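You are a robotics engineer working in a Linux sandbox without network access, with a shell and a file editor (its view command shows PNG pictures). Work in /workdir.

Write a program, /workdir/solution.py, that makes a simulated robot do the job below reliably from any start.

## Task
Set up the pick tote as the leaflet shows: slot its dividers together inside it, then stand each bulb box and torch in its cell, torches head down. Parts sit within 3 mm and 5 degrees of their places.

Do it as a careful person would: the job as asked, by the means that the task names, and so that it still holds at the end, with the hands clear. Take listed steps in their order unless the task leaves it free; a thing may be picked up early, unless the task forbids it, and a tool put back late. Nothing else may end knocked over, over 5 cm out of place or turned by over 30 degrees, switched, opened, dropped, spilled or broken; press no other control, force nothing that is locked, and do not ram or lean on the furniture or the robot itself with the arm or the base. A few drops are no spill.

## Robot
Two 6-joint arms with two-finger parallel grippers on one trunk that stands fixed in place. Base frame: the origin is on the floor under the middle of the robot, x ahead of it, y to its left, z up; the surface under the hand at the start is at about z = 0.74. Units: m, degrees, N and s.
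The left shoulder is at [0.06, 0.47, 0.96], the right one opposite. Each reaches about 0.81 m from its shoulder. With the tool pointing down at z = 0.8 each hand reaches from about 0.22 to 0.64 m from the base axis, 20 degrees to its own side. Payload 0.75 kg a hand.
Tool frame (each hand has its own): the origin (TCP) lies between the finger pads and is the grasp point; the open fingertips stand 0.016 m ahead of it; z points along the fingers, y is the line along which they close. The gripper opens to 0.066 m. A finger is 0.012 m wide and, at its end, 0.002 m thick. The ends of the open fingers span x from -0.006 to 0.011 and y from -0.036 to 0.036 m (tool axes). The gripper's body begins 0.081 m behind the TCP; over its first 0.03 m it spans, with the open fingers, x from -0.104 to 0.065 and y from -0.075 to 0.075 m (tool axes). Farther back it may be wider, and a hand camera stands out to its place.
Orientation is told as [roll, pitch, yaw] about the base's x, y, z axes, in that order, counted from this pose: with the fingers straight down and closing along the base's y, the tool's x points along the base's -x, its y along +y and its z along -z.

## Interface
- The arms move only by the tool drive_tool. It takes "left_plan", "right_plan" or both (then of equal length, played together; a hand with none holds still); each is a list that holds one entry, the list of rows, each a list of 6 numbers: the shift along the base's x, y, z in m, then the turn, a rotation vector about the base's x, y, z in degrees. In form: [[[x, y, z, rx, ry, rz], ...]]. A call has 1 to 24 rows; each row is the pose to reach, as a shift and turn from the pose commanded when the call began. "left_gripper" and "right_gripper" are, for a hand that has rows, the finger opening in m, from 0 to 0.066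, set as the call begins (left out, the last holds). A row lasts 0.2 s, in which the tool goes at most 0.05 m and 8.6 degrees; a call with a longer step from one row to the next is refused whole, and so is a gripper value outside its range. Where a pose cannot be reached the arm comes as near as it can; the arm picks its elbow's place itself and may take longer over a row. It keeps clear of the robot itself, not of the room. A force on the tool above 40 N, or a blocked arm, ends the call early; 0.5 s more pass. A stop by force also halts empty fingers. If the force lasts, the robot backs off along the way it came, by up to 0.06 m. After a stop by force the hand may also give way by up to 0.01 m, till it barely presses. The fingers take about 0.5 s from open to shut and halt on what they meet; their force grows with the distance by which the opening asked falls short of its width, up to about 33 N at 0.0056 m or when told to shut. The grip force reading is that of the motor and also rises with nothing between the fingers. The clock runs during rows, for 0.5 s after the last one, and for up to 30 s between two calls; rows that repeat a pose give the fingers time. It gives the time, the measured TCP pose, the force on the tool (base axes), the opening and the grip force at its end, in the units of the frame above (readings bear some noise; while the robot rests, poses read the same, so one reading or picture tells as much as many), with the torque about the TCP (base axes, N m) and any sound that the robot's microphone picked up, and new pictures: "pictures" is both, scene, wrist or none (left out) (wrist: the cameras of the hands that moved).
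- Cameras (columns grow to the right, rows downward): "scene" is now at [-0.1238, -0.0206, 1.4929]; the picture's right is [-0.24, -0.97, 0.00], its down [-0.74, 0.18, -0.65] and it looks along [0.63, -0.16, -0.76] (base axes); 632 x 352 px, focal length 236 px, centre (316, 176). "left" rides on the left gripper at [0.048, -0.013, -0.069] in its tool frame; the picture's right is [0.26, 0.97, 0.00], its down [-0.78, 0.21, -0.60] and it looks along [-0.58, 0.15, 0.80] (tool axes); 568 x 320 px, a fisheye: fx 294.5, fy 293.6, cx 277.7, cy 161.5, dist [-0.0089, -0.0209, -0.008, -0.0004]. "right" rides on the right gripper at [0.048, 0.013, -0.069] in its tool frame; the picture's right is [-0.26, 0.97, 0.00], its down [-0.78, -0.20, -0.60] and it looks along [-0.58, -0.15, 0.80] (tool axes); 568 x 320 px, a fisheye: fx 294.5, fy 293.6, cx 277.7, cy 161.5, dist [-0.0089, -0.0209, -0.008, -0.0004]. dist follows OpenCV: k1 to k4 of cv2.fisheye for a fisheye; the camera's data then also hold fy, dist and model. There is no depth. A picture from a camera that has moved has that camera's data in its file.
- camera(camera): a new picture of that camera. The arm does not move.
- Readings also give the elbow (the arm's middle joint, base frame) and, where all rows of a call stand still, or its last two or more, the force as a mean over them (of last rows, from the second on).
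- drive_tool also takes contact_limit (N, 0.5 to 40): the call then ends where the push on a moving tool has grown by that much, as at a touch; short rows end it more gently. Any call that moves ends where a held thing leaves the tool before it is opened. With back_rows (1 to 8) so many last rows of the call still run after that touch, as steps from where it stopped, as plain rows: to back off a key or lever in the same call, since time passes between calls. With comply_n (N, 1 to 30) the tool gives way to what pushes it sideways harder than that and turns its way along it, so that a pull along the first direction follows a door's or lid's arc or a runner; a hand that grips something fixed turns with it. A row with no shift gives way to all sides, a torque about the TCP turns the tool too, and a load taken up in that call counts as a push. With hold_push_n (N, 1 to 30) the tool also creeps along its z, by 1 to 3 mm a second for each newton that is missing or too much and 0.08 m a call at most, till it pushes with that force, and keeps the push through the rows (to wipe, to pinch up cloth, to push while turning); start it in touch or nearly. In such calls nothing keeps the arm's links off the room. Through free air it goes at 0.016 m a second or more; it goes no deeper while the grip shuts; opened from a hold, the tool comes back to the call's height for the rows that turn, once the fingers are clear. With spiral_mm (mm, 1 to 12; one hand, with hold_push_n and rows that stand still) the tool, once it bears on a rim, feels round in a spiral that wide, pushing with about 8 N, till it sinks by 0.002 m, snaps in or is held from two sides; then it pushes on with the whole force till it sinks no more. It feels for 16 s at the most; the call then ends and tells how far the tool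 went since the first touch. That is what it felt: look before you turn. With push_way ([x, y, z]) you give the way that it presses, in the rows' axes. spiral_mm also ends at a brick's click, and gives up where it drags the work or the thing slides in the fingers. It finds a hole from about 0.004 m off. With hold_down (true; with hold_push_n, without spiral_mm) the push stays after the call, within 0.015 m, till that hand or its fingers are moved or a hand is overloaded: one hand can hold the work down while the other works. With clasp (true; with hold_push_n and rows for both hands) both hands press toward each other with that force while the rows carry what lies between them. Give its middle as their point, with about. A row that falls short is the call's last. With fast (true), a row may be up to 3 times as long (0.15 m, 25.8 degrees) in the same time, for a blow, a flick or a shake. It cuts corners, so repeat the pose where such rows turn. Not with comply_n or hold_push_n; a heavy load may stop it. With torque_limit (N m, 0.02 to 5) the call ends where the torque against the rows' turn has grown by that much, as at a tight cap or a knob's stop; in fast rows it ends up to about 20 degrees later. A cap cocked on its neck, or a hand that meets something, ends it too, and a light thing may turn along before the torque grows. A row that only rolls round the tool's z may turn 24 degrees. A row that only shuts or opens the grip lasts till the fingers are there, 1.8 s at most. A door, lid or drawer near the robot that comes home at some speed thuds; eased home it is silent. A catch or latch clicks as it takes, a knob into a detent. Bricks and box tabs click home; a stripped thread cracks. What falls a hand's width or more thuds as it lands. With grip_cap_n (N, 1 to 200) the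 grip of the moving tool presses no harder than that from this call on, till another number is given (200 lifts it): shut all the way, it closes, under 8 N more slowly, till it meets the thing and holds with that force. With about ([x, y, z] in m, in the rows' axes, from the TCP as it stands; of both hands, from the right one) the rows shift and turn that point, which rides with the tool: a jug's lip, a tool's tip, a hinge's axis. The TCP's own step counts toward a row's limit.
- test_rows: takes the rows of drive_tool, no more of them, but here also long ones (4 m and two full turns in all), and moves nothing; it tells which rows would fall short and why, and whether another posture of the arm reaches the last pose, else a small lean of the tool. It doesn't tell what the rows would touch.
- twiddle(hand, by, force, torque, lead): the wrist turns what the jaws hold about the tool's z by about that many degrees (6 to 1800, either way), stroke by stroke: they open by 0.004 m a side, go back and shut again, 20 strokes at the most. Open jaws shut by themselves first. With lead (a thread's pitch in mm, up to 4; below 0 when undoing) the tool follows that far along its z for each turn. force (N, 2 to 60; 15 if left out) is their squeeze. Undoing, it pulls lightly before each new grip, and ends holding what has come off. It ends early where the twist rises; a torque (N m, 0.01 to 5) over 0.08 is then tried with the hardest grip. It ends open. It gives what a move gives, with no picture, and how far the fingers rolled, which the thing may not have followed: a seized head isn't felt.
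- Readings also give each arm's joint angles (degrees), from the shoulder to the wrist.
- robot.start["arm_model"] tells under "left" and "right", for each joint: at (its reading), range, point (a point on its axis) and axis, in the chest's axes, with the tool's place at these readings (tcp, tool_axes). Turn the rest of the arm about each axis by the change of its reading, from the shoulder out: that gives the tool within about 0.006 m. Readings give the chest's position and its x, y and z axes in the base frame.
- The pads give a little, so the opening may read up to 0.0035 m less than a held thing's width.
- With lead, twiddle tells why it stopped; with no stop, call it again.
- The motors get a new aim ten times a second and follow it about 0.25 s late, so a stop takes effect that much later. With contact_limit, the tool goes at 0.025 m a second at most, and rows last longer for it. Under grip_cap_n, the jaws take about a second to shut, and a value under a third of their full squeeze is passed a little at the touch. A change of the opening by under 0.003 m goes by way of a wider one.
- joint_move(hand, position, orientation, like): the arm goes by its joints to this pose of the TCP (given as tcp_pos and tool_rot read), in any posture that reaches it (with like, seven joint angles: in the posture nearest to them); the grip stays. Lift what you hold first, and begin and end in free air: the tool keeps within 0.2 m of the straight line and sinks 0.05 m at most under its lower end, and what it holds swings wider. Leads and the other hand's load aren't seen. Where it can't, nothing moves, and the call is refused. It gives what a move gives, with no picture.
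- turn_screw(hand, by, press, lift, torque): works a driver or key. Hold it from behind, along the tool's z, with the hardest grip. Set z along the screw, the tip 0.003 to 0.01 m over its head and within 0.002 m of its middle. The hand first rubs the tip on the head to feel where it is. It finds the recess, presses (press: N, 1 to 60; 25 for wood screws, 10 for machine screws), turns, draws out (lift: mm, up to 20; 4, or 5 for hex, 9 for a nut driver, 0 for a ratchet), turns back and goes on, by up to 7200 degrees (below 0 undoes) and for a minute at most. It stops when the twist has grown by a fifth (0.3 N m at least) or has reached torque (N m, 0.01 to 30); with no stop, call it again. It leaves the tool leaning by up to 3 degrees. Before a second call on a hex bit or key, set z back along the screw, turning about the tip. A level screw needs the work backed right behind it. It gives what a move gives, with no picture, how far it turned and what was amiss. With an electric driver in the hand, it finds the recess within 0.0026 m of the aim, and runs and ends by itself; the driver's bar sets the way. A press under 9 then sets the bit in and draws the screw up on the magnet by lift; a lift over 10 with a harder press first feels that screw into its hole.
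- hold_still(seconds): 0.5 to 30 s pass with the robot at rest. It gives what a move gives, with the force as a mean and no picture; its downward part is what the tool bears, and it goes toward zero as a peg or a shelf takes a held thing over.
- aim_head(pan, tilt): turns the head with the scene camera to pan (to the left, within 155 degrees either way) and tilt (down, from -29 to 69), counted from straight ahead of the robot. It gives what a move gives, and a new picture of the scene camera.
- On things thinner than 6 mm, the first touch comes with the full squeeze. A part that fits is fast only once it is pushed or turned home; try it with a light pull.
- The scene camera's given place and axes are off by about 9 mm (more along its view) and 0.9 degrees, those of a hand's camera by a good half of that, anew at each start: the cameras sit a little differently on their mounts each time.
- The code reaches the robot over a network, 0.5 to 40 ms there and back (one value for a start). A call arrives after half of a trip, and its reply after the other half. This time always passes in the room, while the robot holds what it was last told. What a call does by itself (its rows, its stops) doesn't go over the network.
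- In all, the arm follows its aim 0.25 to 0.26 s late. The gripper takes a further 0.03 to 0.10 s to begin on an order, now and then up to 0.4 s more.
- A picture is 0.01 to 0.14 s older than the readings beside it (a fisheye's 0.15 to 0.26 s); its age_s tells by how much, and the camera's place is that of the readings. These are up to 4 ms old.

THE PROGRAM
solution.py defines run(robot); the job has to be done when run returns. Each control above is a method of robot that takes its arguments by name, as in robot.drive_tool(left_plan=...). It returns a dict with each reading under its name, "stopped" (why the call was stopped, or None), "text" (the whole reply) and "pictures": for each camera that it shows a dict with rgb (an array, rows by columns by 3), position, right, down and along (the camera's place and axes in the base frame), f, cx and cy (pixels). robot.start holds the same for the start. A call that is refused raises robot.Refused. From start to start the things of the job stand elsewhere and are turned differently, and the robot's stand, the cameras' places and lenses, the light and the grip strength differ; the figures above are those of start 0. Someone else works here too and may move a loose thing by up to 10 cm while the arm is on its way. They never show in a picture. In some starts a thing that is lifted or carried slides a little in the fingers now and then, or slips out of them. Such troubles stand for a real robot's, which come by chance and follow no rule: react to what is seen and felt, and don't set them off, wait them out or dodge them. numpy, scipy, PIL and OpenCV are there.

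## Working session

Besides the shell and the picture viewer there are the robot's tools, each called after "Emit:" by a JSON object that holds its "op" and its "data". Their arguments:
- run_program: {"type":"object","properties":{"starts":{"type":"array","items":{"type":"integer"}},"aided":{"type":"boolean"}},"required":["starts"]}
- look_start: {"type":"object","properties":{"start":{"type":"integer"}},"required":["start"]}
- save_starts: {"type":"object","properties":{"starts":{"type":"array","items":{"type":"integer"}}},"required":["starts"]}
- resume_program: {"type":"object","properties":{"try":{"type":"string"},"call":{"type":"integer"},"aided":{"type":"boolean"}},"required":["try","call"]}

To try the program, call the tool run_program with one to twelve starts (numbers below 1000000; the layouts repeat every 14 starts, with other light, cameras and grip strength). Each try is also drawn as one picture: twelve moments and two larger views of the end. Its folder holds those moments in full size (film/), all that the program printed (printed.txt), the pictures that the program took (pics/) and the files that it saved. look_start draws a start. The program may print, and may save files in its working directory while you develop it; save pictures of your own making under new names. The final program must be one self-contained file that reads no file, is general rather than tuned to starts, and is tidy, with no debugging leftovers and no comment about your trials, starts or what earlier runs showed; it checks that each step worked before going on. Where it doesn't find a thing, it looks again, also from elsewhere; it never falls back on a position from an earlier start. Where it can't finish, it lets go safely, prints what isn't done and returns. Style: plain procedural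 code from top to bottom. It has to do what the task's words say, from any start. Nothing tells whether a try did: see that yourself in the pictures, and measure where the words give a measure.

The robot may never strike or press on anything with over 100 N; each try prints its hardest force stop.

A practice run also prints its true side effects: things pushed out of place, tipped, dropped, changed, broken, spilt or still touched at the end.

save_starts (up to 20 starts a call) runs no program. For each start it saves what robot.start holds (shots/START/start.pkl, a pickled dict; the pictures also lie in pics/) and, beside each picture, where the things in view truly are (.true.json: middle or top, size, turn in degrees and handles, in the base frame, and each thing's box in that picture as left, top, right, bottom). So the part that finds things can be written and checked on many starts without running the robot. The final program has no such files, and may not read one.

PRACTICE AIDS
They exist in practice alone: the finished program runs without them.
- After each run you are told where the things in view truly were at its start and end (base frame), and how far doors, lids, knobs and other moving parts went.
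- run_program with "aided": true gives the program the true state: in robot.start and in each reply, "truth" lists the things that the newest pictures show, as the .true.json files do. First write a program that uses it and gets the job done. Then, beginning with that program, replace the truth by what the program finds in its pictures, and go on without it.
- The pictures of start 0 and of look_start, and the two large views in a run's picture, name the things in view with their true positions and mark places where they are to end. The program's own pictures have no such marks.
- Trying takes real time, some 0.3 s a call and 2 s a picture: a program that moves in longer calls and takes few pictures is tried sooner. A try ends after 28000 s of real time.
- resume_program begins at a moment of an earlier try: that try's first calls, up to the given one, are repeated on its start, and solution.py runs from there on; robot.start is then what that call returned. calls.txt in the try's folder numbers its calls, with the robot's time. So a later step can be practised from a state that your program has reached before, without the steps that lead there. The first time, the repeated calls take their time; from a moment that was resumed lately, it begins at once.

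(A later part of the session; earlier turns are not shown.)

View /workdir/view/a.png

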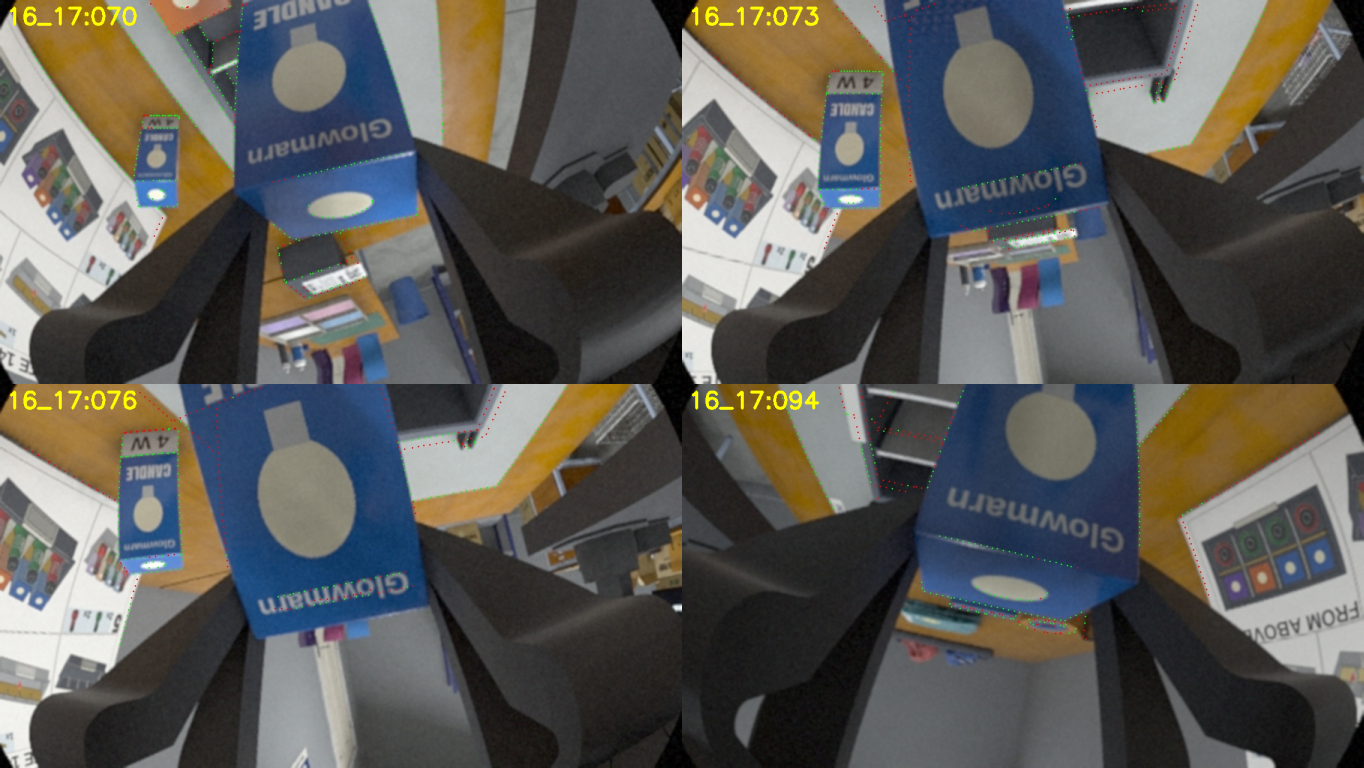

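```bash
cd /workdir && wc -l m/*.py && cat m/j_handle.py
```

```text
    81 m/a_base.py
   208 m/b_shapes.py
    97 m/c_arm.py
   248 m/d_vision.py
    84 m/e_room.py
   196 m/f_motion.py
   194 m/g_survey.py
   155 m/h_items.py
   188 m/i_plan.py
   386 m/j_handle.py
   208 m/k_task.py
  2045 total


# ---------------------------------------------------------------- keeping track of things

def doubt_about(pivot, pose, *sigmas):
    """The covariance of a pose, from deviations along and about the axes of another pose."""
    axes, lever = pivot[:3, :3], pose[:3, 3] - pivot[:3, 3]
    slopes = np.block([[axes, np.cross(axes.T, lever).T], [np.zeros((3, 3)), axes]])
    return slopes @ spread(*sigmas) @ slopes.T


def best_match(thing, views, things, root, reach=36):
    """The pose near a thing's own that puts most of its edges on edges in the views. root is a square root of its doubt."""
    edges = [expected_edges(view, [thing], things) for view in views]
    found = np.vstack([np.minimum(edge_profiles(view, e, reach)[1] / (0.6 * e["contrast"][:, None]), 1) for view, e in zip(views, edges)])
    slopes = np.vstack([edge_slopes(view, e, thing["pose"][:3, 3]) for view, e in zip(views, edges)]) @ root
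    steps, rows = 1.2 * RANDOM.normal(size=(2000, 6)), np.arange(len(found))
    if not len(rows):
        return thing["pose"]
    for width, jitter in ((7, 0.5), (3, 0.15)):
        near = cv2.blur(cv2.dilate(found, np.ones((1, width))), (width, 1))
        steps = anneal(lambda steps: near[rows, np.clip(steps @ slopes.T + reach + 0.5, 0, 2 * reach).astype(int)].mean(1)
                       - 0.004 * (steps * steps).sum(1), steps, jitter * np.eye(6), 7, 20, 12)[0][None]
    return nudge(thing["pose"], root @ steps[0])


def track(thing, views, things, doubt):
    """Fits a thing anew: close to where it was, or, where that fits clearly better, anywhere within its doubt.

    Returns the share of its edges that agree, or None if too few of them are in view.
    """
    prior, root = thing["pose"], np.linalg.cholesky(doubt)
    best, merit, share, seen = prior, -1, 0, 0
    for attempt in range(6):
        if attempt > 1:
            thing["pose"] = prior if attempt == 2 else nudge(prior, root @ RANDOM.normal(size=6))
            thing["pose"] = best_match(thing, views, things, root)
        if attempt == 0:
            agree, expected, _ = fit_edges(thing, views, [thing], things, doubt / 36, (3, 2, 2))
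        else:
            agree, expected, _ = fit_edges(thing, views, [thing], things, doubt, (12, 7, 4, 2, 2) if attempt == 1 else (6, 3, 2, 2), prior)
        print("      track", thing["colour"], "%d/%d" % (agree, expected), (offset(thing["pose"], prior) * U).round(1))  #DBG
        value = agree / (expected + 5) - 0.015 * length(np.linalg.solve(root, offset(thing["pose"], prior))) - 0.025 * (attempt > 0)
        if value > merit:
            best, merit, share, seen = thing["pose"], value, agree / (expected + 5), expected
        if seen < 20 or (attempt and share > (0.85 if attempt == 1 else 0.65)):
            break
    thing["pose"] = best if share > 0.3 and seen >= 20 else prior
    return share if seen >= 20 else None


def is_gone(thing, view, things):
    """Whether a view shows the bare table or board where a box or torch should be."""
    shape, eye = thing["shape"], view["pose"][:3, 3]
    coloured = AGREEMENT[shape["point_tints"], LOOKS.index(thing["colour"])] > 0
    points, normals = carried(thing["pose"], shape["points"][coloured]), shape["normals"][coloured] @ thing["pose"][:3, :3].T
    rays = unit(points - eye)
    seen = (cast(things, eye, rays)[0] > length(points - eye) - 0.003) & (rays @ view["pose"][:3, 2] > 0.3)
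    area = (seen * np.maximum(-(rays * normals).sum(1), 0) * shape["patch"]) @ sample(view["looks"], project(view, points))
    own, bare = area[LOOKS.index(thing["colour"])], area[LOOKS.index("wood")] + area[LOOKS.index("grey")]
    return bare > 0.0005 and bare > 3 * own


def find_again(thing, views, things):
    """Checks that a resting thing is about where it was, and corrects its pose."""
    prior = thing["pose"]
    centre = prior @ shift(z=HEIGHT[thing["kind"]] / 2)
    if thing["kind"] in DIVIDERS:
        fit = track(thing, views, things, doubt_about(centre, prior, 0.6, 2, 1, 1, 2, 0.6))
        return fit is None or fit > 0.3
    upright_fit = lean(prior) < 1 and track(thing, views, things, spread(3, 3, 0.3, 0.05, 0.05, 5)) or 0
    if upright_fit < 0.6:
        upright, thing["pose"] = thing["pose"], prior
        fit = track(thing, views, things, doubt_about(centre, prior, 3, 3, 3, 3, 3, 5))
        if fit is None or max(fit, upright_fit) < 0.3:
            return fit is None
        if fit < upright_fit + 0.1:
            thing["pose"] = upright
        else:
            sharpen(thing, views, things, spread(1, 1, 1, 1, 1, 2))
    return not is_gone(thing, views[-1], things)


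def move_tote(things, pose):
    """Puts the tote at a level pose, and what stands in it along with it."""
    tote = of_kind(things, "tote")[0]
    motion = shift(*pose[:2, 3], BOARD_Z) @ spin("z", heading(pose)) @ inverse(tote["pose"])
    for thing in things:
        if thing is tote or thing["placed"]:
            thing["pose"] = motion @ thing["pose"]


def follow_tote(view, things, play=1.0, reaches=(5, 3, 2)):
    """The tote stands loose, so it is measured anew in every view. Returns False if it is clearly not where it was."""
    tote, seen = of_kind(things, "tote")[0], dict(view)
    targets = [tote] + [thing for thing in of_kind(things, *DIVIDERS) if thing["placed"]]
    doubt = doubt_about(tote["pose"], view["pose"], 1.2 * play, 1.2 * play, 0.2, 0.05, 0.05, 0.6 * play)
    agree, expected, _ = fit_edges(seen, [seen], targets, things, doubt, reaches)
    print("   tote %d/%d" % (agree, expected), (offset(view["pose"] @ inverse(seen["pose"]) @ tote["pose"], of_kind(things, "board")[0]["pose"] @ shift(TOTE_AHEAD)) * U).round(1))  #DBG
    if agree > max(30, 0.5 * expected):
        move_tote(things, view["pose"] @ inverse(seen["pose"]) @ tote["pose"])
    return expected < 60 or agree > 0.4 * expected


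def match_face(thing, side, pads):
    """The pose, slid in its plane and swung about pads, in which a divider covers the evenly coloured face in a side view."""
    def rings(margin):
        y, z = thing["shape"]["corners"][:, 1].max() + margin, 0.025 + margin
        ring = np.linspace([(-y, -z), (y, -z), (y, z), (-y, z)], [(y, -z), (y, z), (-y, z), (-y, -z)], 16).reshape(-1, 2)
        return np.c_[np.zeros(len(ring)), ring + [0, 0.025]]

    def poses(steps):
        return pads @ shift(0, steps[..., 0], steps[..., 1]) @ spin("x", steps[..., 2]) @ inverse(pads) @ thing["pose"]

    def score(steps):
        inner, outer = (sample(alike, project(side, carried(poses(steps), rings(margin)))).mean(1) for margin in (-0.004, 0.004))
        return inner - 0.6 * outer - 0.002 * ((steps / [0.0015, 0.003, 12]) ** 2).sum(1)

    under_pads = project(side, carried(pads, np.array([(0, y, z) for y in (-0.01, -0.005, 0.005, 0.01) for z in (-0.015, -0.02, -0.025)])))
    brightness = side["image"].sum(2, keepdims=True) + 10
    traits = np.dstack([np.log(brightness) / 0.3, side["image"] / brightness / 0.045])
    alike = np.exp(-length(traits - np.median(sample(traits, under_pads), 0)) ** 2)
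    alike = cv2.GaussianBlur(np.where(side["clear"], alike - 0.5, 0), (0, 0), 1.5)
    steps, merit = anneal(score, RANDOM.normal(size=(400, 3)) * [0.0015, 0.003, 18], np.diag([0.001, 0.002, 3]))
    print("      face", steps * [1e3, 1e3, 1], "%.2f" % merit)  #DBG
    return poses(steps)


def track_divider(arm, view, sides, things):
    """A held divider stays flat between the fingers, but may slide and swing in its plane, which only side views show."""
    thing, tool = arm["load"], tool_pose(arm)
    thing["pose"] = flat = tool @ squared(thing, arm["in_hand"], 0)
    fits = [(0.3, flat)]
    pads = shift(*(tool @ shift(*PAD) - flat)[:3, 3]) @ flat
    for side in sides:
        mask_fingers(side, inverse(tool) @ side["pose"], arm["opening"])
        for start, trust in ((flat, 1.15), (match_face(thing, side, pads), 1)):
            thing["pose"] = start
            agree, expected, _ = fit_edges(thing, sides, [thing], things, doubt_about(pads, start, 0.1, 1, 1.5, 1.5, 0.1, 0.1), (3, 2, 2))
            print("      side %d/%d" % (agree, expected), (offset(thing["pose"], flat) * U).round(1))  #DBG
            fits.append((trust * agree / (expected + 40), thing["pose"]))
    thing["pose"] = max(fits, key=lambda fit: fit[0])[1]
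    agree, expected, _ = \
    fit_edges(thing, [view] + sides, [thing], things, doubt_about(pads, thing["pose"], 0.4, 0.3, 0.5, 0.3, 0.8, 0.8), (7, 4, 2, 2))
    print("      both %d/%d" % (agree, expected), (offset(thing["pose"], flat) * U).round(1))  #DBG


def look(arm, things):
    """Takes a picture from the hand, and from it corrects where the hand, its load and the tote are."""
    load, tote = arm["load"], of_kind(things, "tote")[0]
    sides = [look(arm["other"], without(things, load))] if arm["watched"] else []
    view, before = raw_view(arm), tote["pose"]
    mask_fingers(view, camera_mount(arm["hand"], arm["calibration"]), arm["opening"])
    classify(view, arm["neutral"])
    anchor(arm, view, things)
    view["shows_tote"] = follow_tote(view, things)
    arm["fix"] = view["pose"] @ inverse(camera_pose(arm["hand"], arm["joints"], arm["calibration"]))
    take_reply(arm, arm["reply"])
    sides = [dict(side, pose=tote["pose"] @ inverse(before) @ side["pose"], any_colour=True) for side in sides]
    dbg_state(arm, view, things, sides)  #DBG
    if holds(arm):
        if load["kind"] in DIVIDERS:
            track_divider(arm, view, sides, things)
        else:
            track(load, [view], things, doubt_about(tool_pose(arm) @ shift(*PAD), load["pose"], 2.5, 0.6, 3, 1, 4, 1))
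        arm["in_hand"] = inverse(tool_pose(arm)) @ load["pose"]
    dbg_show(view, things, sides)  #DBG
    return view


def glance(arm, head):
    """A new picture from the head, which has not moved since it took the view head."""
    view = dict(head_view(arm["robot"].camera(camera="scene")["pictures"]["scene"]), pose=head["pose"])
    classify(view, head["neutral"])
    return view


# ---------------------------------------------------------------- picking up and putting down

def spans(arm, thing):
    """Whether the closed fingers stand as far apart as they do on this thing."""
    return max(THICKNESS[thing["kind"]] - 0.007, 0.0008) < arm["opening"] < THICKNESS[thing["kind"]] + 0.017


def holds(arm):
    return arm["load"] is not None and spans(arm, arm["load"])


def widest_opening(things, thing, tool, width=None):
    """The widest opening with which the fingers get to and from this pose past the other things."""
    room, way = height_map(without(things, thing)), tool @ shift(z=np.linspace(0, -BACK_OFF, 5))
    openings = (THICKNESS[thing["kind"]] if width is None else width) + np.array(FINGER_PLAY)
    return next((opening for opening in openings if not touches(room, way, finger_points(opening), 3).any()), openings[-1])


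def squared(thing, in_hand, opening):
    """How a thing sits once the closing fingers have centred it and, as far as their opening tells, turned it flat between them."""
    side = np.abs(in_hand[1, :2]).argmax()
    across = in_hand[:3, side] * np.sign(in_hand[1, side])
    if thing["kind"] == "torch":
        across = unit(np.array([0, 1, 0]) - in_hand[1, 2] * in_hand[:3, 2])
    turn = np.cross(across, [0, 1, 0]) * ramp(opening - THICKNESS[thing["kind"]], 0.006, 0.0015)
    held = shift(*(in_hand[:3, 3] + in_hand[:3, 2] * ((PAD - in_hand[:3, 3]) @ in_hand[:3, 2])))
    return shift(y=-held[1, 3]) @ nudge(held, np.r_[0, 0, 0, turn]) @ inverse(held) @ in_hand


def travel_over(arm, things, tool, **options):
    return travel(arm, things, np.clip(joints_for(arm["hand"], tool, arm["calibration"]), LOWEST, HIGHEST), **options)


def reach_for(plan, things, head):
    """Brings the open fingers to a thing, by sight. Returns None, or what went wrong."""
    arm, thing, grip = plan["arm"], plan["thing"], plan["grip"]
    fingers = arm["hand"] + "_gripper"
    travel_over(arm, things, thing["pose"] @ grip @ shift(z=-BACK_OFF), **{fingers: WIDE_OPEN})
    views, overview = [look(arm, things)], glance(arm, head)
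    for item in of_kind(things, *ITEMS):
        item["astray"] = is_gone(item, overview, things) or is_gone(item, views[0], things)
    if any(item["astray"] for item in of_kind(things, *ITEMS)):
        return "something was moved"
    for back in (BACK_OFF, 0.025):
        if not find_again(thing, views, things):
            thing["astray"] = True
            return "it is not where it was"
        tool, width = thing["pose"] @ grip, THICKNESS[thing["kind"]] if plan["way"] is None else DRAG_OPENING - FINGER_PLAY[0]
        if not np.isfinite(tool_costs(arm, height_map(without(things, thing)), width, tool[None])[0]):
            return "the way to it is blocked"
        glide(arm, tool @ shift(z=-back), 0.25, **{fingers: widest_opening(things, thing, tool, width)})
        if back == BACK_OFF:
            views.append(look(arm, things))
    settle(arm, tool @ shift(z=-back), PAD[None], 0.0015)
    glide(arm, tool, 0.15, free=plan["way"] is None)
    if plan["way"] is None:
        settle(arm, tool, PAD[None], 0.0015, 3)
    return None


def drag(plan, things):
    """Presses the fingertips lightly on a thing and draws it along."""
    arm, thing = plan["arm"], plan["thing"]
    start = thing["pose"] @ plan["grip"]
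    end = shift(*plan["way"]) @ start
    corners = [start, shift(z=-DRAG_DEPTH) @ start, shift(z=-DRAG_DEPTH) @ end, shift(z=0.015) @ end, end @ shift(z=-BACK_OFF)]
    follow(arm, np.vstack([straight(arm, a, b) for a, b in zip(corners, corners[1:])]), 0.12, free=False)
    set_fingers(arm, WIDE_OPEN)
    thing["pose"] = shift(*plan["way"]) @ thing["pose"]
    thing["astray"] = not find_again(thing, [look(arm, things)], things)


def pick(plan, things):
    """Grips and lifts the thing between the fingers. Returns None, or what went wrong."""
    arm, thing = plan["arm"], plan["thing"]
    opening = min(arm["opening"], WIDE_OPEN)
    set_fingers(arm, 0)
    print("   gripped", arm["opening"], arm["reply"][arm["hand"] + "_gripper_force"], (offset(tool_pose(arm), thing["pose"] @ plan["grip"]) * U).round(1))  #DBG
    if not spans(arm, thing):
        let_go(arm, opening)
        thing["astray"] = True
        return "the fingers missed it"
    arm["load"], thing["placed"] = thing, False
    arm["in_hand"] = squared(thing, inverse(tool_pose(arm)) @ thing["pose"], arm["opening"])
    glide(arm, shift(z=0.025) @ tool_pose(arm), 0.15, free=False)
    rise(arm, things)
    look(arm, things)
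    return None if holds(arm) else "it slipped out"


def let_go(arm, opening):
    """Opens the fingers and draws them back along themselves."""
    arm.update(load=None, watched=False)
    set_fingers(arm, opening)
    glide(arm, tool_pose(arm) @ shift(z=-BACK_OFF), 0.2, free=False)


def tool_for(arm, base, place, height=0.0):
    """The tool pose that has the load at a height over a place, given in the frame of the thing base."""
    return shift(z=height) @ base["pose"] @ place @ inverse(arm["in_hand"])


def load_miss(arm, tool):
    """How far each corner of the load is from where this tool pose has it."""
    corners = carried(arm["in_hand"], arm["load"]["shape"]["corners"])
    return carried(tool_pose(arm), corners) - carried(tool, corners)


def limb_points(arm, joints):
    """Points along the forearm and at the corners of the hand."""
    elbow, wrist, tool = arm_poses(arm["hand"], joints, arm["calibration"])
    return np.concatenate([np.linspace(elbow[..., :3, 3], wrist[..., :3, 3], 8, axis=-2), carried(tool, HAND_POINTS[::4]), carried(tool, HAND_TIPS)], -2)


def watch(arm, things, base, place):
    """Brings the other hand's camera to where it sees the face of the held divider over a place, if there is such a spot."""
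    other, goal, best = arm["other"], base["pose"] @ place, (-0.3, None)
    taken = limb_points(arm, joints_to(arm, np.stack([tool_for(arm, base, place, height) for height in (0, 0.07, 0.14)]))).reshape(-1, 3)
    target = goal[:3, 3] + 0.075 * UP
    for distance in (0.27, 0.32, 0.37):
        joints, ways = viewpoints(other, things, target, distance)
        merits = np.abs(ways @ goal[:3, 0]) - 2 * distance - 0.0005 * np.abs(joints[:, 5]) - (ways[:, 2] < -0.75)
        for k in np.argsort(-merits)[:40]:
            on_the_way = limb_points(other, np.linspace(other["joints"], joints[k], 6)).reshape(-1, 1, 3)
            if merits[k] > best[0] and length(on_the_way - taken).min() > 0.1:
                best = merits[k], joints[k]
    print("   watch", best)  #DBG
    if best[1] is not None:
        arm["watched"] = not travel(other, things, best[1], **{other["hand"] + "_gripper": WIDE_OPEN})


def can_put(arm, base, place):
    """Whether the hand still holds its load, and can take it down to a place as it sits in the fingers now."""
    return holds(arm) and all(joint_room(joints_to(arm, tool_for(arm, base, place, height))) > -3 for height in (0, 0.057))


def steer(arm, things, base, place, height, tolerance):
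    """Brings the load to a height over a place, by sight."""
    for _ in range(4):
        if not can_put(arm, base, place):
            break
        settle(arm, tool_for(arm, base, place, height), carried(arm["in_hand"], arm["load"]["shape"]["corners"]), 0.8 * tolerance)
        look(arm, things)
        miss = length(load_miss(arm, tool_for(arm, base, place, height)) * SIDEWAYS_FIRST).max()
        print("    steer", (offset(arm["load"]["pose"], shift(z=height) @ base["pose"] @ place) * U).round(1), "%.1f" % (1e3 * miss))  #DBG
        if miss < tolerance:
            break


def thread_in(arm, base, place):
    """Lowers a divider past the rim and the ribs in short steps, and works it sideways where it rests on them."""
    lead = np.zeros(3)
    for height in (0.0525, 0.0485, 0.0445, 0.04):
        tool = tool_for(arm, base, place, height)
        for _ in range(5):
            stopped = glide(arm, shift(*lead) @ tool, 0.1, free=False)
            miss = load_miss(arm, tool)
            print("      thread", height, (miss.mean(0) * 1e3).round(1), "%.1f" % (1e3 * length(miss * SIDEWAYS_FIRST).max()), arm["reply"][arm["hand"] + "_contact_force"])  #DBG
            if stopped or length(miss * SIDEWAYS_FIRST).max() < (0.0012 if height > 0.045 else 0.0018):
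                break
            lead = np.clip(lead - 0.4 * miss.mean(0) * [1, 1, 0], -0.002, 0.002)
        if stopped or miss[:, 2].mean() > 0.0035:
            return "caught"
    return None


def lower(arm, things, base, place):
    """Lowers the load in stages to just over a place. Returns False if it caught on something or slipped out."""
    slotted = arm["load"]["kind"] in DIVIDERS
    glide(arm, tool_for(arm, base, place, 0.057), 0.25)
    steer(arm, things, base, place, 0.056, 0.0016 if slotted else 0.003)
    for height in (0.04, 0.0035):
        if not can_put(arm, base, place):
            return False
        if slotted and base["kind"] == "tote" and height > 0.01:
            stopped = thread_in(arm, base, place)
        else:
            stopped = glide(arm, tool_for(arm, base, place, height), 0.1, free=not slotted)
        look(arm, things)
        print("    lowered", height, (offset(arm["load"]["pose"], shift(z=height) @ base["pose"] @ place) * U).round(1), arm["reply"][arm["hand"] + "_contact_force"])  #DBG
        if stopped or load_miss(arm, tool_for(arm, base, place, height))[:, 2].max() > 0.005:
            return False
    if not slotted and length(load_miss(arm, tool_for(arm, base, place, height)) * SIDEWAYS_FIRST).max() > 0.0018:
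        steer(arm, things, base, place, height, 0.0018)
    return can_put(arm, base, place)


def put(arm, things, base, place):
    """Sets the load down at a place in the frame of the thing base. Returns None, or what went wrong."""
    thing = arm["load"]
    travel_over(arm, things, tool_for(arm, base, place))
    if thing["kind"] in DIVIDERS:
        watch(arm, things, base, place)
    if not look(arm, things)["shows_tote"] and base["kind"] == "tote":
        return "the tote was moved"
    if not any(can_put(arm, base, place) and lower(arm, things, base, place) for _ in range(4)):
        return "it doesn't go in" if can_put(arm, base, place) else "its place is out of reach" if holds(arm) else "it slipped out"
    for again in range(3):
        if again:
            glide(arm, tool_for(arm, base, place, 0.004), 0.1, free=False)
        glide(arm, tool_for(arm, base, place, -0.0015), 0.08, free=False)
        print("    down", (offset(thing["pose"], base["pose"] @ place) * U).round(1))  #DBG
        if thing["kind"] in DIVIDERS or length(load_miss(arm, tool_for(arm, base, place)).mean(0)[:2]) < 0.0015:
            break
    opening = widest_opening(things, thing, tool_pose(arm))
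    thing["pose"], thing["placed"] = base["pose"] @ place, base["kind"] == "tote"
    let_go(arm, opening)
    thing["astray"] = not find_again(thing, [look(arm, things)], things)
    return "it is not where it was put" if thing["astray"] else None
```

```bash
cd /workdir && cat m/f_motion.py m/e_room.py
```

```text
# ---------------------------------------------------------------- moving the arms

WIDE_OPEN = 0.066
SIDEWAYS_FIRST = np.array([1, 1, 0.35])
FRICTION = np.array([0.33, 0.75, 0.4, 0.15, 0.15, 0.3])


def make_arm(robot, hand):
    """aim is what the motors were told; the joints come to rest at aim + sag + trim - friction * way."""
    arm = dict(robot=robot, hand=hand, calibration=NOMINAL, doubt=np.diag(DOUBT ** 2), sights=[], mounts=[],
               fix=np.eye(4), aim=None, aim_known=False, margin=40, load=None, in_hand=None, other=None, watched=False,
               servo=np.c_[np.zeros(6), FRICTION], servo_doubt=np.tile(np.diag([0.15, 0.12]) ** 2, (6, 1, 1)))
    take_reply(arm, robot.start)
    return arm


def take_reply(arm, reply):
    arm["reply"] = reply
    arm["joints"] = joints_for(arm["hand"], read_tool(arm["hand"], reply))
    arm["opening"] = reply[arm["hand"] + "_grip_width"]
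    if arm["load"] is not None:
        arm["load"]["pose"] = tool_pose(arm) @ arm["in_hand"]


def tool_pose(arm):
    return arm["fix"] @ arm_poses(arm["hand"], arm["joints"], arm["calibration"])[2]


def joints_to(arm, tool):
    return joints_for(arm["hand"], inverse(arm["fix"]) @ tool, arm["calibration"])


def sag(joints):
    """Degrees by which the soft joints give way under the arm's weight."""
    _, upper, elbow, roll, pitch, _ = np.radians(np.moveaxis(joints, -1, 0))
    sin, cos = np.sin(upper + elbow), np.cos(upper + elbow)
    at_elbow = 3.3 * sin + 0.59 * (sin * np.cos(pitch) + cos * np.sin(pitch) * np.cos(roll))
    return np.stack([0 * sin, 0.16 * (at_elbow + 5.79 * np.sin(upper + 0.196)), 0.2 * at_elbow,
                     -0.62 * sin * np.sin(pitch) * np.sin(roll),
                     0.59 * (cos * np.sin(pitch) + sin * np.cos(pitch) * np.cos(roll)), 0 * sin], -1)


def lag(arm, joints, way):
    """Reading less aim, once the joints have come to rest after moving this way."""
    return sag(joints) + arm["servo"][:, 0] - arm["servo"][:, 1] * way


def learn_lag(arm, way):
    for j in np.nonzero(np.abs(way) > 0.99)[0]:
        terms, doubt = np.array([1, -way[j]]), arm["servo_doubt"][j] + np.diag([0.05, 0.02]) ** 2
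        surprise = (arm["joints"] - arm["aim"] - lag(arm, arm["joints"], way))[j]
        gain = doubt @ terms / (terms @ doubt @ terms + 0.17 ** 2)
        arm["servo"][j] += gain * np.clip(surprise, -0.6, 0.6)
        arm["servo_doubt"][j] = doubt - np.outer(gain, terms @ doubt)


def step_sizes(hand, path):
    """Each step of a path of joints, as a share of the longest that a row may be."""
    tools = arm_poses(hand, path)[2]
    steps = offset(tools[1:], tools[:-1])
    return np.maximum(length(steps[:, :3]) / 0.05, np.degrees(length(steps[:, 3:])) / 8.6)


def refined(path, pieces):
    return np.vstack([np.linspace(a, b, n + 1)[1:] for a, b, n in zip(path, path[1:], pieces)])


def timed(hand, corners, speed):
    """Rows along a path of joints that set off and arrive gently; speed is a share of the top speed."""
    path = np.vstack([corners[:1], refined(corners, np.abs(np.diff(corners, axis=0)).max(1).astype(int) // 3 + 1)])
    covered = np.r_[0, np.cumsum(step_sizes(hand, path) + 1e-6)] / speed
    full = int(np.ceil(max(covered[-1] - 1.4, 0)))
    shares = np.cumsum([0.5] + [1] * full + [0.55, 0.25, 0.1] if covered[-1] > 0.7 else [0.75, 0.25])
    return np.stack([np.interp(shares / shares[-1] * covered[-1], covered, column) for column in path.T], 1)


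def send(arm, aims, **options):
    """Plays motor aims as rows. Returns why the robot stopped early, or None."""
    hand = arm["hand"]
    for _ in range(3):
        aims = np.vstack([arm["aim"], aims])
        aims = refined(aims, (step_sizes(hand, aims) / 0.93).astype(int) + 1)
    for rows in np.array_split(aims, (len(aims) + 23) // 24):
        steps = offset(arm_poses(hand, rows)[2], arm_poses(hand, arm["aim"])[2])
        steps[:, 3:] = np.degrees(steps[:, 3:])
        take_reply(arm, arm["robot"].drive_tool(**{hand + "_plan": [steps.tolist()]}, **options))
        arm["aim"] = rows[-1]
        stopped = arm["reply"]["stopped"] or ("fell short" if np.abs(arm["joints"] - arm["aim"])[:5].max() > 7 else None)
        if stopped:
            print("   STOP", hand, stopped, arm["aim"], arm["joints"], arm["reply"]["text"][-300:])  #DBG
            arm["aim"], arm["aim_known"] = arm["joints"] - lag(arm, arm["joints"], 0), False
            return stopped
    return None


def follow(arm, corners, speed=0.6, free=True, **options):
    """Takes the joints through these corners, allowing for sag and friction. free says that nothing is touched."""
    path = timed(arm["hand"], np.vstack([arm["joints"], corners]), speed)
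    trailing, aims = arm["joints"], []
    for joints in path:
        trailing = np.clip(trailing, joints - 0.1, joints + 0.1)
        way = (joints - trailing) / 0.1
        aims.append(joints - lag(arm, joints, way))
    stopped = send(arm, aims + aims[-1:], **options)
    dbg_servo(arm, path, way, speed, free, stopped)  #DBG
    if free and not stopped and arm["aim_known"]:
        learn_lag(arm, way)
    return stopped


def straight(arm, start, goal):
    """Joints along a straight line between two tool poses."""
    step = offset(goal, start)
    count = int(length(step[:3]) / 0.012 + length(step[3:]) / 0.08) + 1
    return np.clip(joints_to(arm, nudge(start, np.outer(np.arange(1, count + 1) / count, step))), LOWEST - 6, HIGHEST + 4)


def glide(arm, goal, speed=0.3, **options):
    return follow(arm, straight(arm, tool_pose(arm), goal), speed, **options)


def settle(arm, goal, points, tolerance, tries=5):
    """Corrects the arm till these points, given in the tool frame, are where the goal has them."""
    for _ in range(tries):
        miss = length((carried(goal, points) - carried(tool_pose(arm), points)) * SIDEWAYS_FIRST).max()
        print("      settle %.2f" % (miss * 1000), (joints_to(arm, goal) - arm["joints"]).round(2))  #DBG
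        if miss < tolerance or glide(arm, goal, 0.15):
            break


def set_fingers(arm, opening, **options):
    return send(arm, [arm["aim"]] * 3, **{arm["hand"] + "_gripper": float(opening)}, **options)


def take_aim(arm, joints):
    """Goes by the joints to a pose in free air, which also makes the motors' aim known."""
    tool = arm_poses(arm["hand"], joints)[2]
    turn = Rotation.from_matrix((tool @ TOOL_DOWN)[:3, :3]).as_euler("xyz", degrees=True)
    signs = np.where([1, 0, 0, 1, 0, 1], -SIDE[arm["hand"]], 1)
    take_reply(arm, arm["robot"].joint_move(hand=arm["hand"], position=tool[:3, 3].tolist(), orientation=turn.tolist(),
                                            like=np.insert(joints * signs, 2, 0).tolist()))
    arm["aim"], arm["aim_known"] = joints, not arm["reply"]["stopped"]


def way_up(room, arm, joints):
    """Joints that take the tool straight up from here till the hand and its load are clear of everything."""
    tool, path = arm["fix"] @ arm_poses(arm["hand"], joints, arm["calibration"])[2], [joints]
    for rise in np.arange(0.015, 0.3, 0.015):
        if path_is_free(room, arm, np.array(path[-1:])):
            return np.array(path + [np.clip(joints_to(arm, shift(z=rise + 0.01) @ tool), LOWEST, HIGHEST)])
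        path.append(np.clip(joints_to(arm, shift(z=rise) @ tool), LOWEST, HIGHEST))


def way_across(room, arm, start, goal):
    """Corners of a free path between two clear postures, by way of a higher one where the direct path is blocked."""
    middle = (start + goal) / 2
    higher = [middle + [0, -back, bend, 0, 0, 0] for back in (6, 12, 20, 30, 45) for bend in (0, back / 2, back)]
    detours = [[]] + [[via] for via in higher]
    detours += [[np.r_[start[0], via[1:3], start[3:]], np.r_[goal[0], via[1:3], goal[3:]]] for via in higher]
    for detour in detours + [[np.r_[end[0], PARKED[1:3], end[3:]] for end in (start, goal)]]:
        corners = np.clip([start, *detour, goal], LOWEST - 6, HIGHEST + 4)
        if path_is_free(room, arm, refined(corners, [24] * len(corners))):
            break
    return corners


def airspace(arm, things):
    """The room for long moves, which stay higher than any loose thing can be, wherever it is."""
    return {0: np.maximum(height_map(without(things, arm["load"]))[0], BOARD_Z + HEIGHT["torch"])}


def rise(arm, things):
    rising = way_up(airspace(arm, things), arm, arm["joints"])
    stopped = follow(arm, rising, 0.35) if len(rising) > 2 else None
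    if not arm["aim_known"]:
        take_aim(arm, arm["joints"] - lag(arm, arm["joints"], 0))
    return stopped


def travel(arm, things, goal, **options):
    """Up, and across to the lowest clear pose over the goal's joints."""
    stopped, room = rise(arm, things), airspace(arm, things)
    arm["fix"] = np.eye(4)
    corners = way_across(room, arm, way_up(room, arm, arm["joints"])[-1], way_up(room, arm, goal)[-1])
    return stopped or follow(arm, corners, 0.75 if arm["load"] is None else 0.55, **options)


PARKED = np.array([0, -28, 108, 0, 85, 0])


def park(arm, things):
    if np.abs(arm["joints"] - PARKED).max() > 8:
        travel(arm, things, PARKED)


# ---------------------------------------------------------------- room for the arms

CELL, GRID = 0.0015, (700, 1300)
GRID_CORNER = np.array([0.0, -0.975])
PAD = np.array([0.0035, 0.0, 0.009])
HAND_BLOCKS = [(-0.03, 0.03, -0.076, 0.076, -0.1, -0.075), (-0.106, -0.055, -0.024, 0.024, -0.135, -0.085),
               (0.037, 0.066, -0.028, 0.028, -0.09, -0.06), (-0.033, 0.033, -0.03, 0.03, -0.225, -0.1)]


def height_map(things):
    """The top of everything on the table, on a grid."""
    heights = np.full(GRID, TABLE_Z, np.float32)
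    for thing in things:
        if thing["kind"] == "table":
            continue
        for corners, planes in zip(thing["shape"]["parts"], thing["shape"]["planes"].swapaxes(0, 1)):
            corners, planes = carried(thing["pose"], corners), planes @ inverse(thing["pose"])
            cells = np.clip(((corners[:, :2] - GRID_CORNER) / CELL).round().astype(np.int32), 0, np.array(GRID) - 1)
            low, high = cells.min(0), cells.max(0) + 1
            inside = np.zeros(high - low, np.uint8)
            cv2.fillConvexPoly(inside, cv2.convexHull((cells - low)[:, ::-1].copy()), 1)
            x, y = np.mgrid[low[0]:high[0], low[1]:high[1]] * CELL + GRID_CORNER[:, None, None]
            top = np.full(x.shape, corners[:, 2].max())
            for a, b, c, d in planes[planes[:, 2] > 0.2]:
                top = np.minimum(top, -(a * x + b * y + d) / c)
            window = heights[low[0]:high[0], low[1]:high[1]]
            window[:] = np.maximum(window, top * inside)
    return {0: heights}


def ground_map(things):
    """The level on which things stand: the table, the board and the floor of the tote."""
    return height_map(of_kind(things, "board") + [dict(tote, shape=TOTE_FLOOR) for tote in of_kind(things, "tote")])


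def depth_under(room, points, margin):
    """How far points lie under the tops of things that have been grown by a margin in mm."""
    if margin not in room:
        size = 2 * round(margin / 1000 / CELL) + 1
        kernel = cv2.getStructuringElement(cv2.MORPH_ELLIPSE if size < 12 else cv2.MORPH_RECT, (size, size))
        room[margin] = cv2.dilate(room[0], kernel) + margin / 1000
    cells = ((points[..., :2] - GRID_CORNER.astype(np.float32)) / np.float32(CELL) + 0.5).astype(np.int32)
    return room[margin][np.clip(cells[..., 0], 0, GRID[0] - 1), np.clip(cells[..., 1], 0, GRID[1] - 1)] - points[..., 2]


def finger_points(opening):
    levels = np.r_[np.linspace(0.0158, -0.03, 11), -0.04, -0.05, -0.064]
    x0, x1, t0, t1 = (np.interp(-levels, -FINGER[:, 0], FINGER[:, k]) for k in range(1, 5))
    return np.vstack([np.c_[x, side * (opening / 2 + t), levels] for side in (-1, 1) for x in (x0, x1) for t in (t0, t1)])


def hand_points():
    points = []
    for extent in HAND_BLOCKS:
        axes = [np.linspace(a, b, int((b - a) / 0.024) + 2) for a, b in zip(extent[::2], extent[1::2])]
        points += [p for p in itertools.product(*axes) if any(c in (axis[0], axis[-1]) for c, axis in zip(p, axes))]
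    return np.array(points)


HAND_POINTS = hand_points()
HAND_TIPS = np.array([(0, 0, 0.016), (0, 0.076, -0.09), (0, -0.076, -0.09), (-0.106, 0, -0.11), (0.066, 0, -0.07)])


def touches(room, poses, points, margin):
    return (depth_under(room, carried(poses.astype(np.float32), points.astype(np.float32)), margin) > 0).any(-1)


def arm_touches(room, arm, joints):
    """Whether the forearm comes near a thing, or the hand near the arm's own base."""
    elbow, wrist, tool = arm_poses(arm["hand"], joints, arm["calibration"])
    line = np.linspace(elbow[..., :3, 3], wrist[..., :3, 3], 6, axis=-2)
    from_base = length(carried(tool, HAND_TIPS)[..., :2] - SHOULDER[arm["hand"]][:2])
    return (depth_under(room, line, 48) > 0).any(-1) | (from_base < 0.125).any(-1)


def path_is_free(room, arm, path):
    """Whether the arm, and what it holds, passes well clear of everything."""
    tools = arm_poses(arm["hand"], path, arm["calibration"])[2]
    points = np.vstack([HAND_POINTS, finger_points(arm["opening"])[::3]])
    if arm["load"] is not None:
        points = np.vstack([points, carried(arm["in_hand"], arm["load"]["shape"]["points"][::2])])
    return not (touches(room, tools, points, arm["margin"]).any() or arm_touches(room, arm, path).any())
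```

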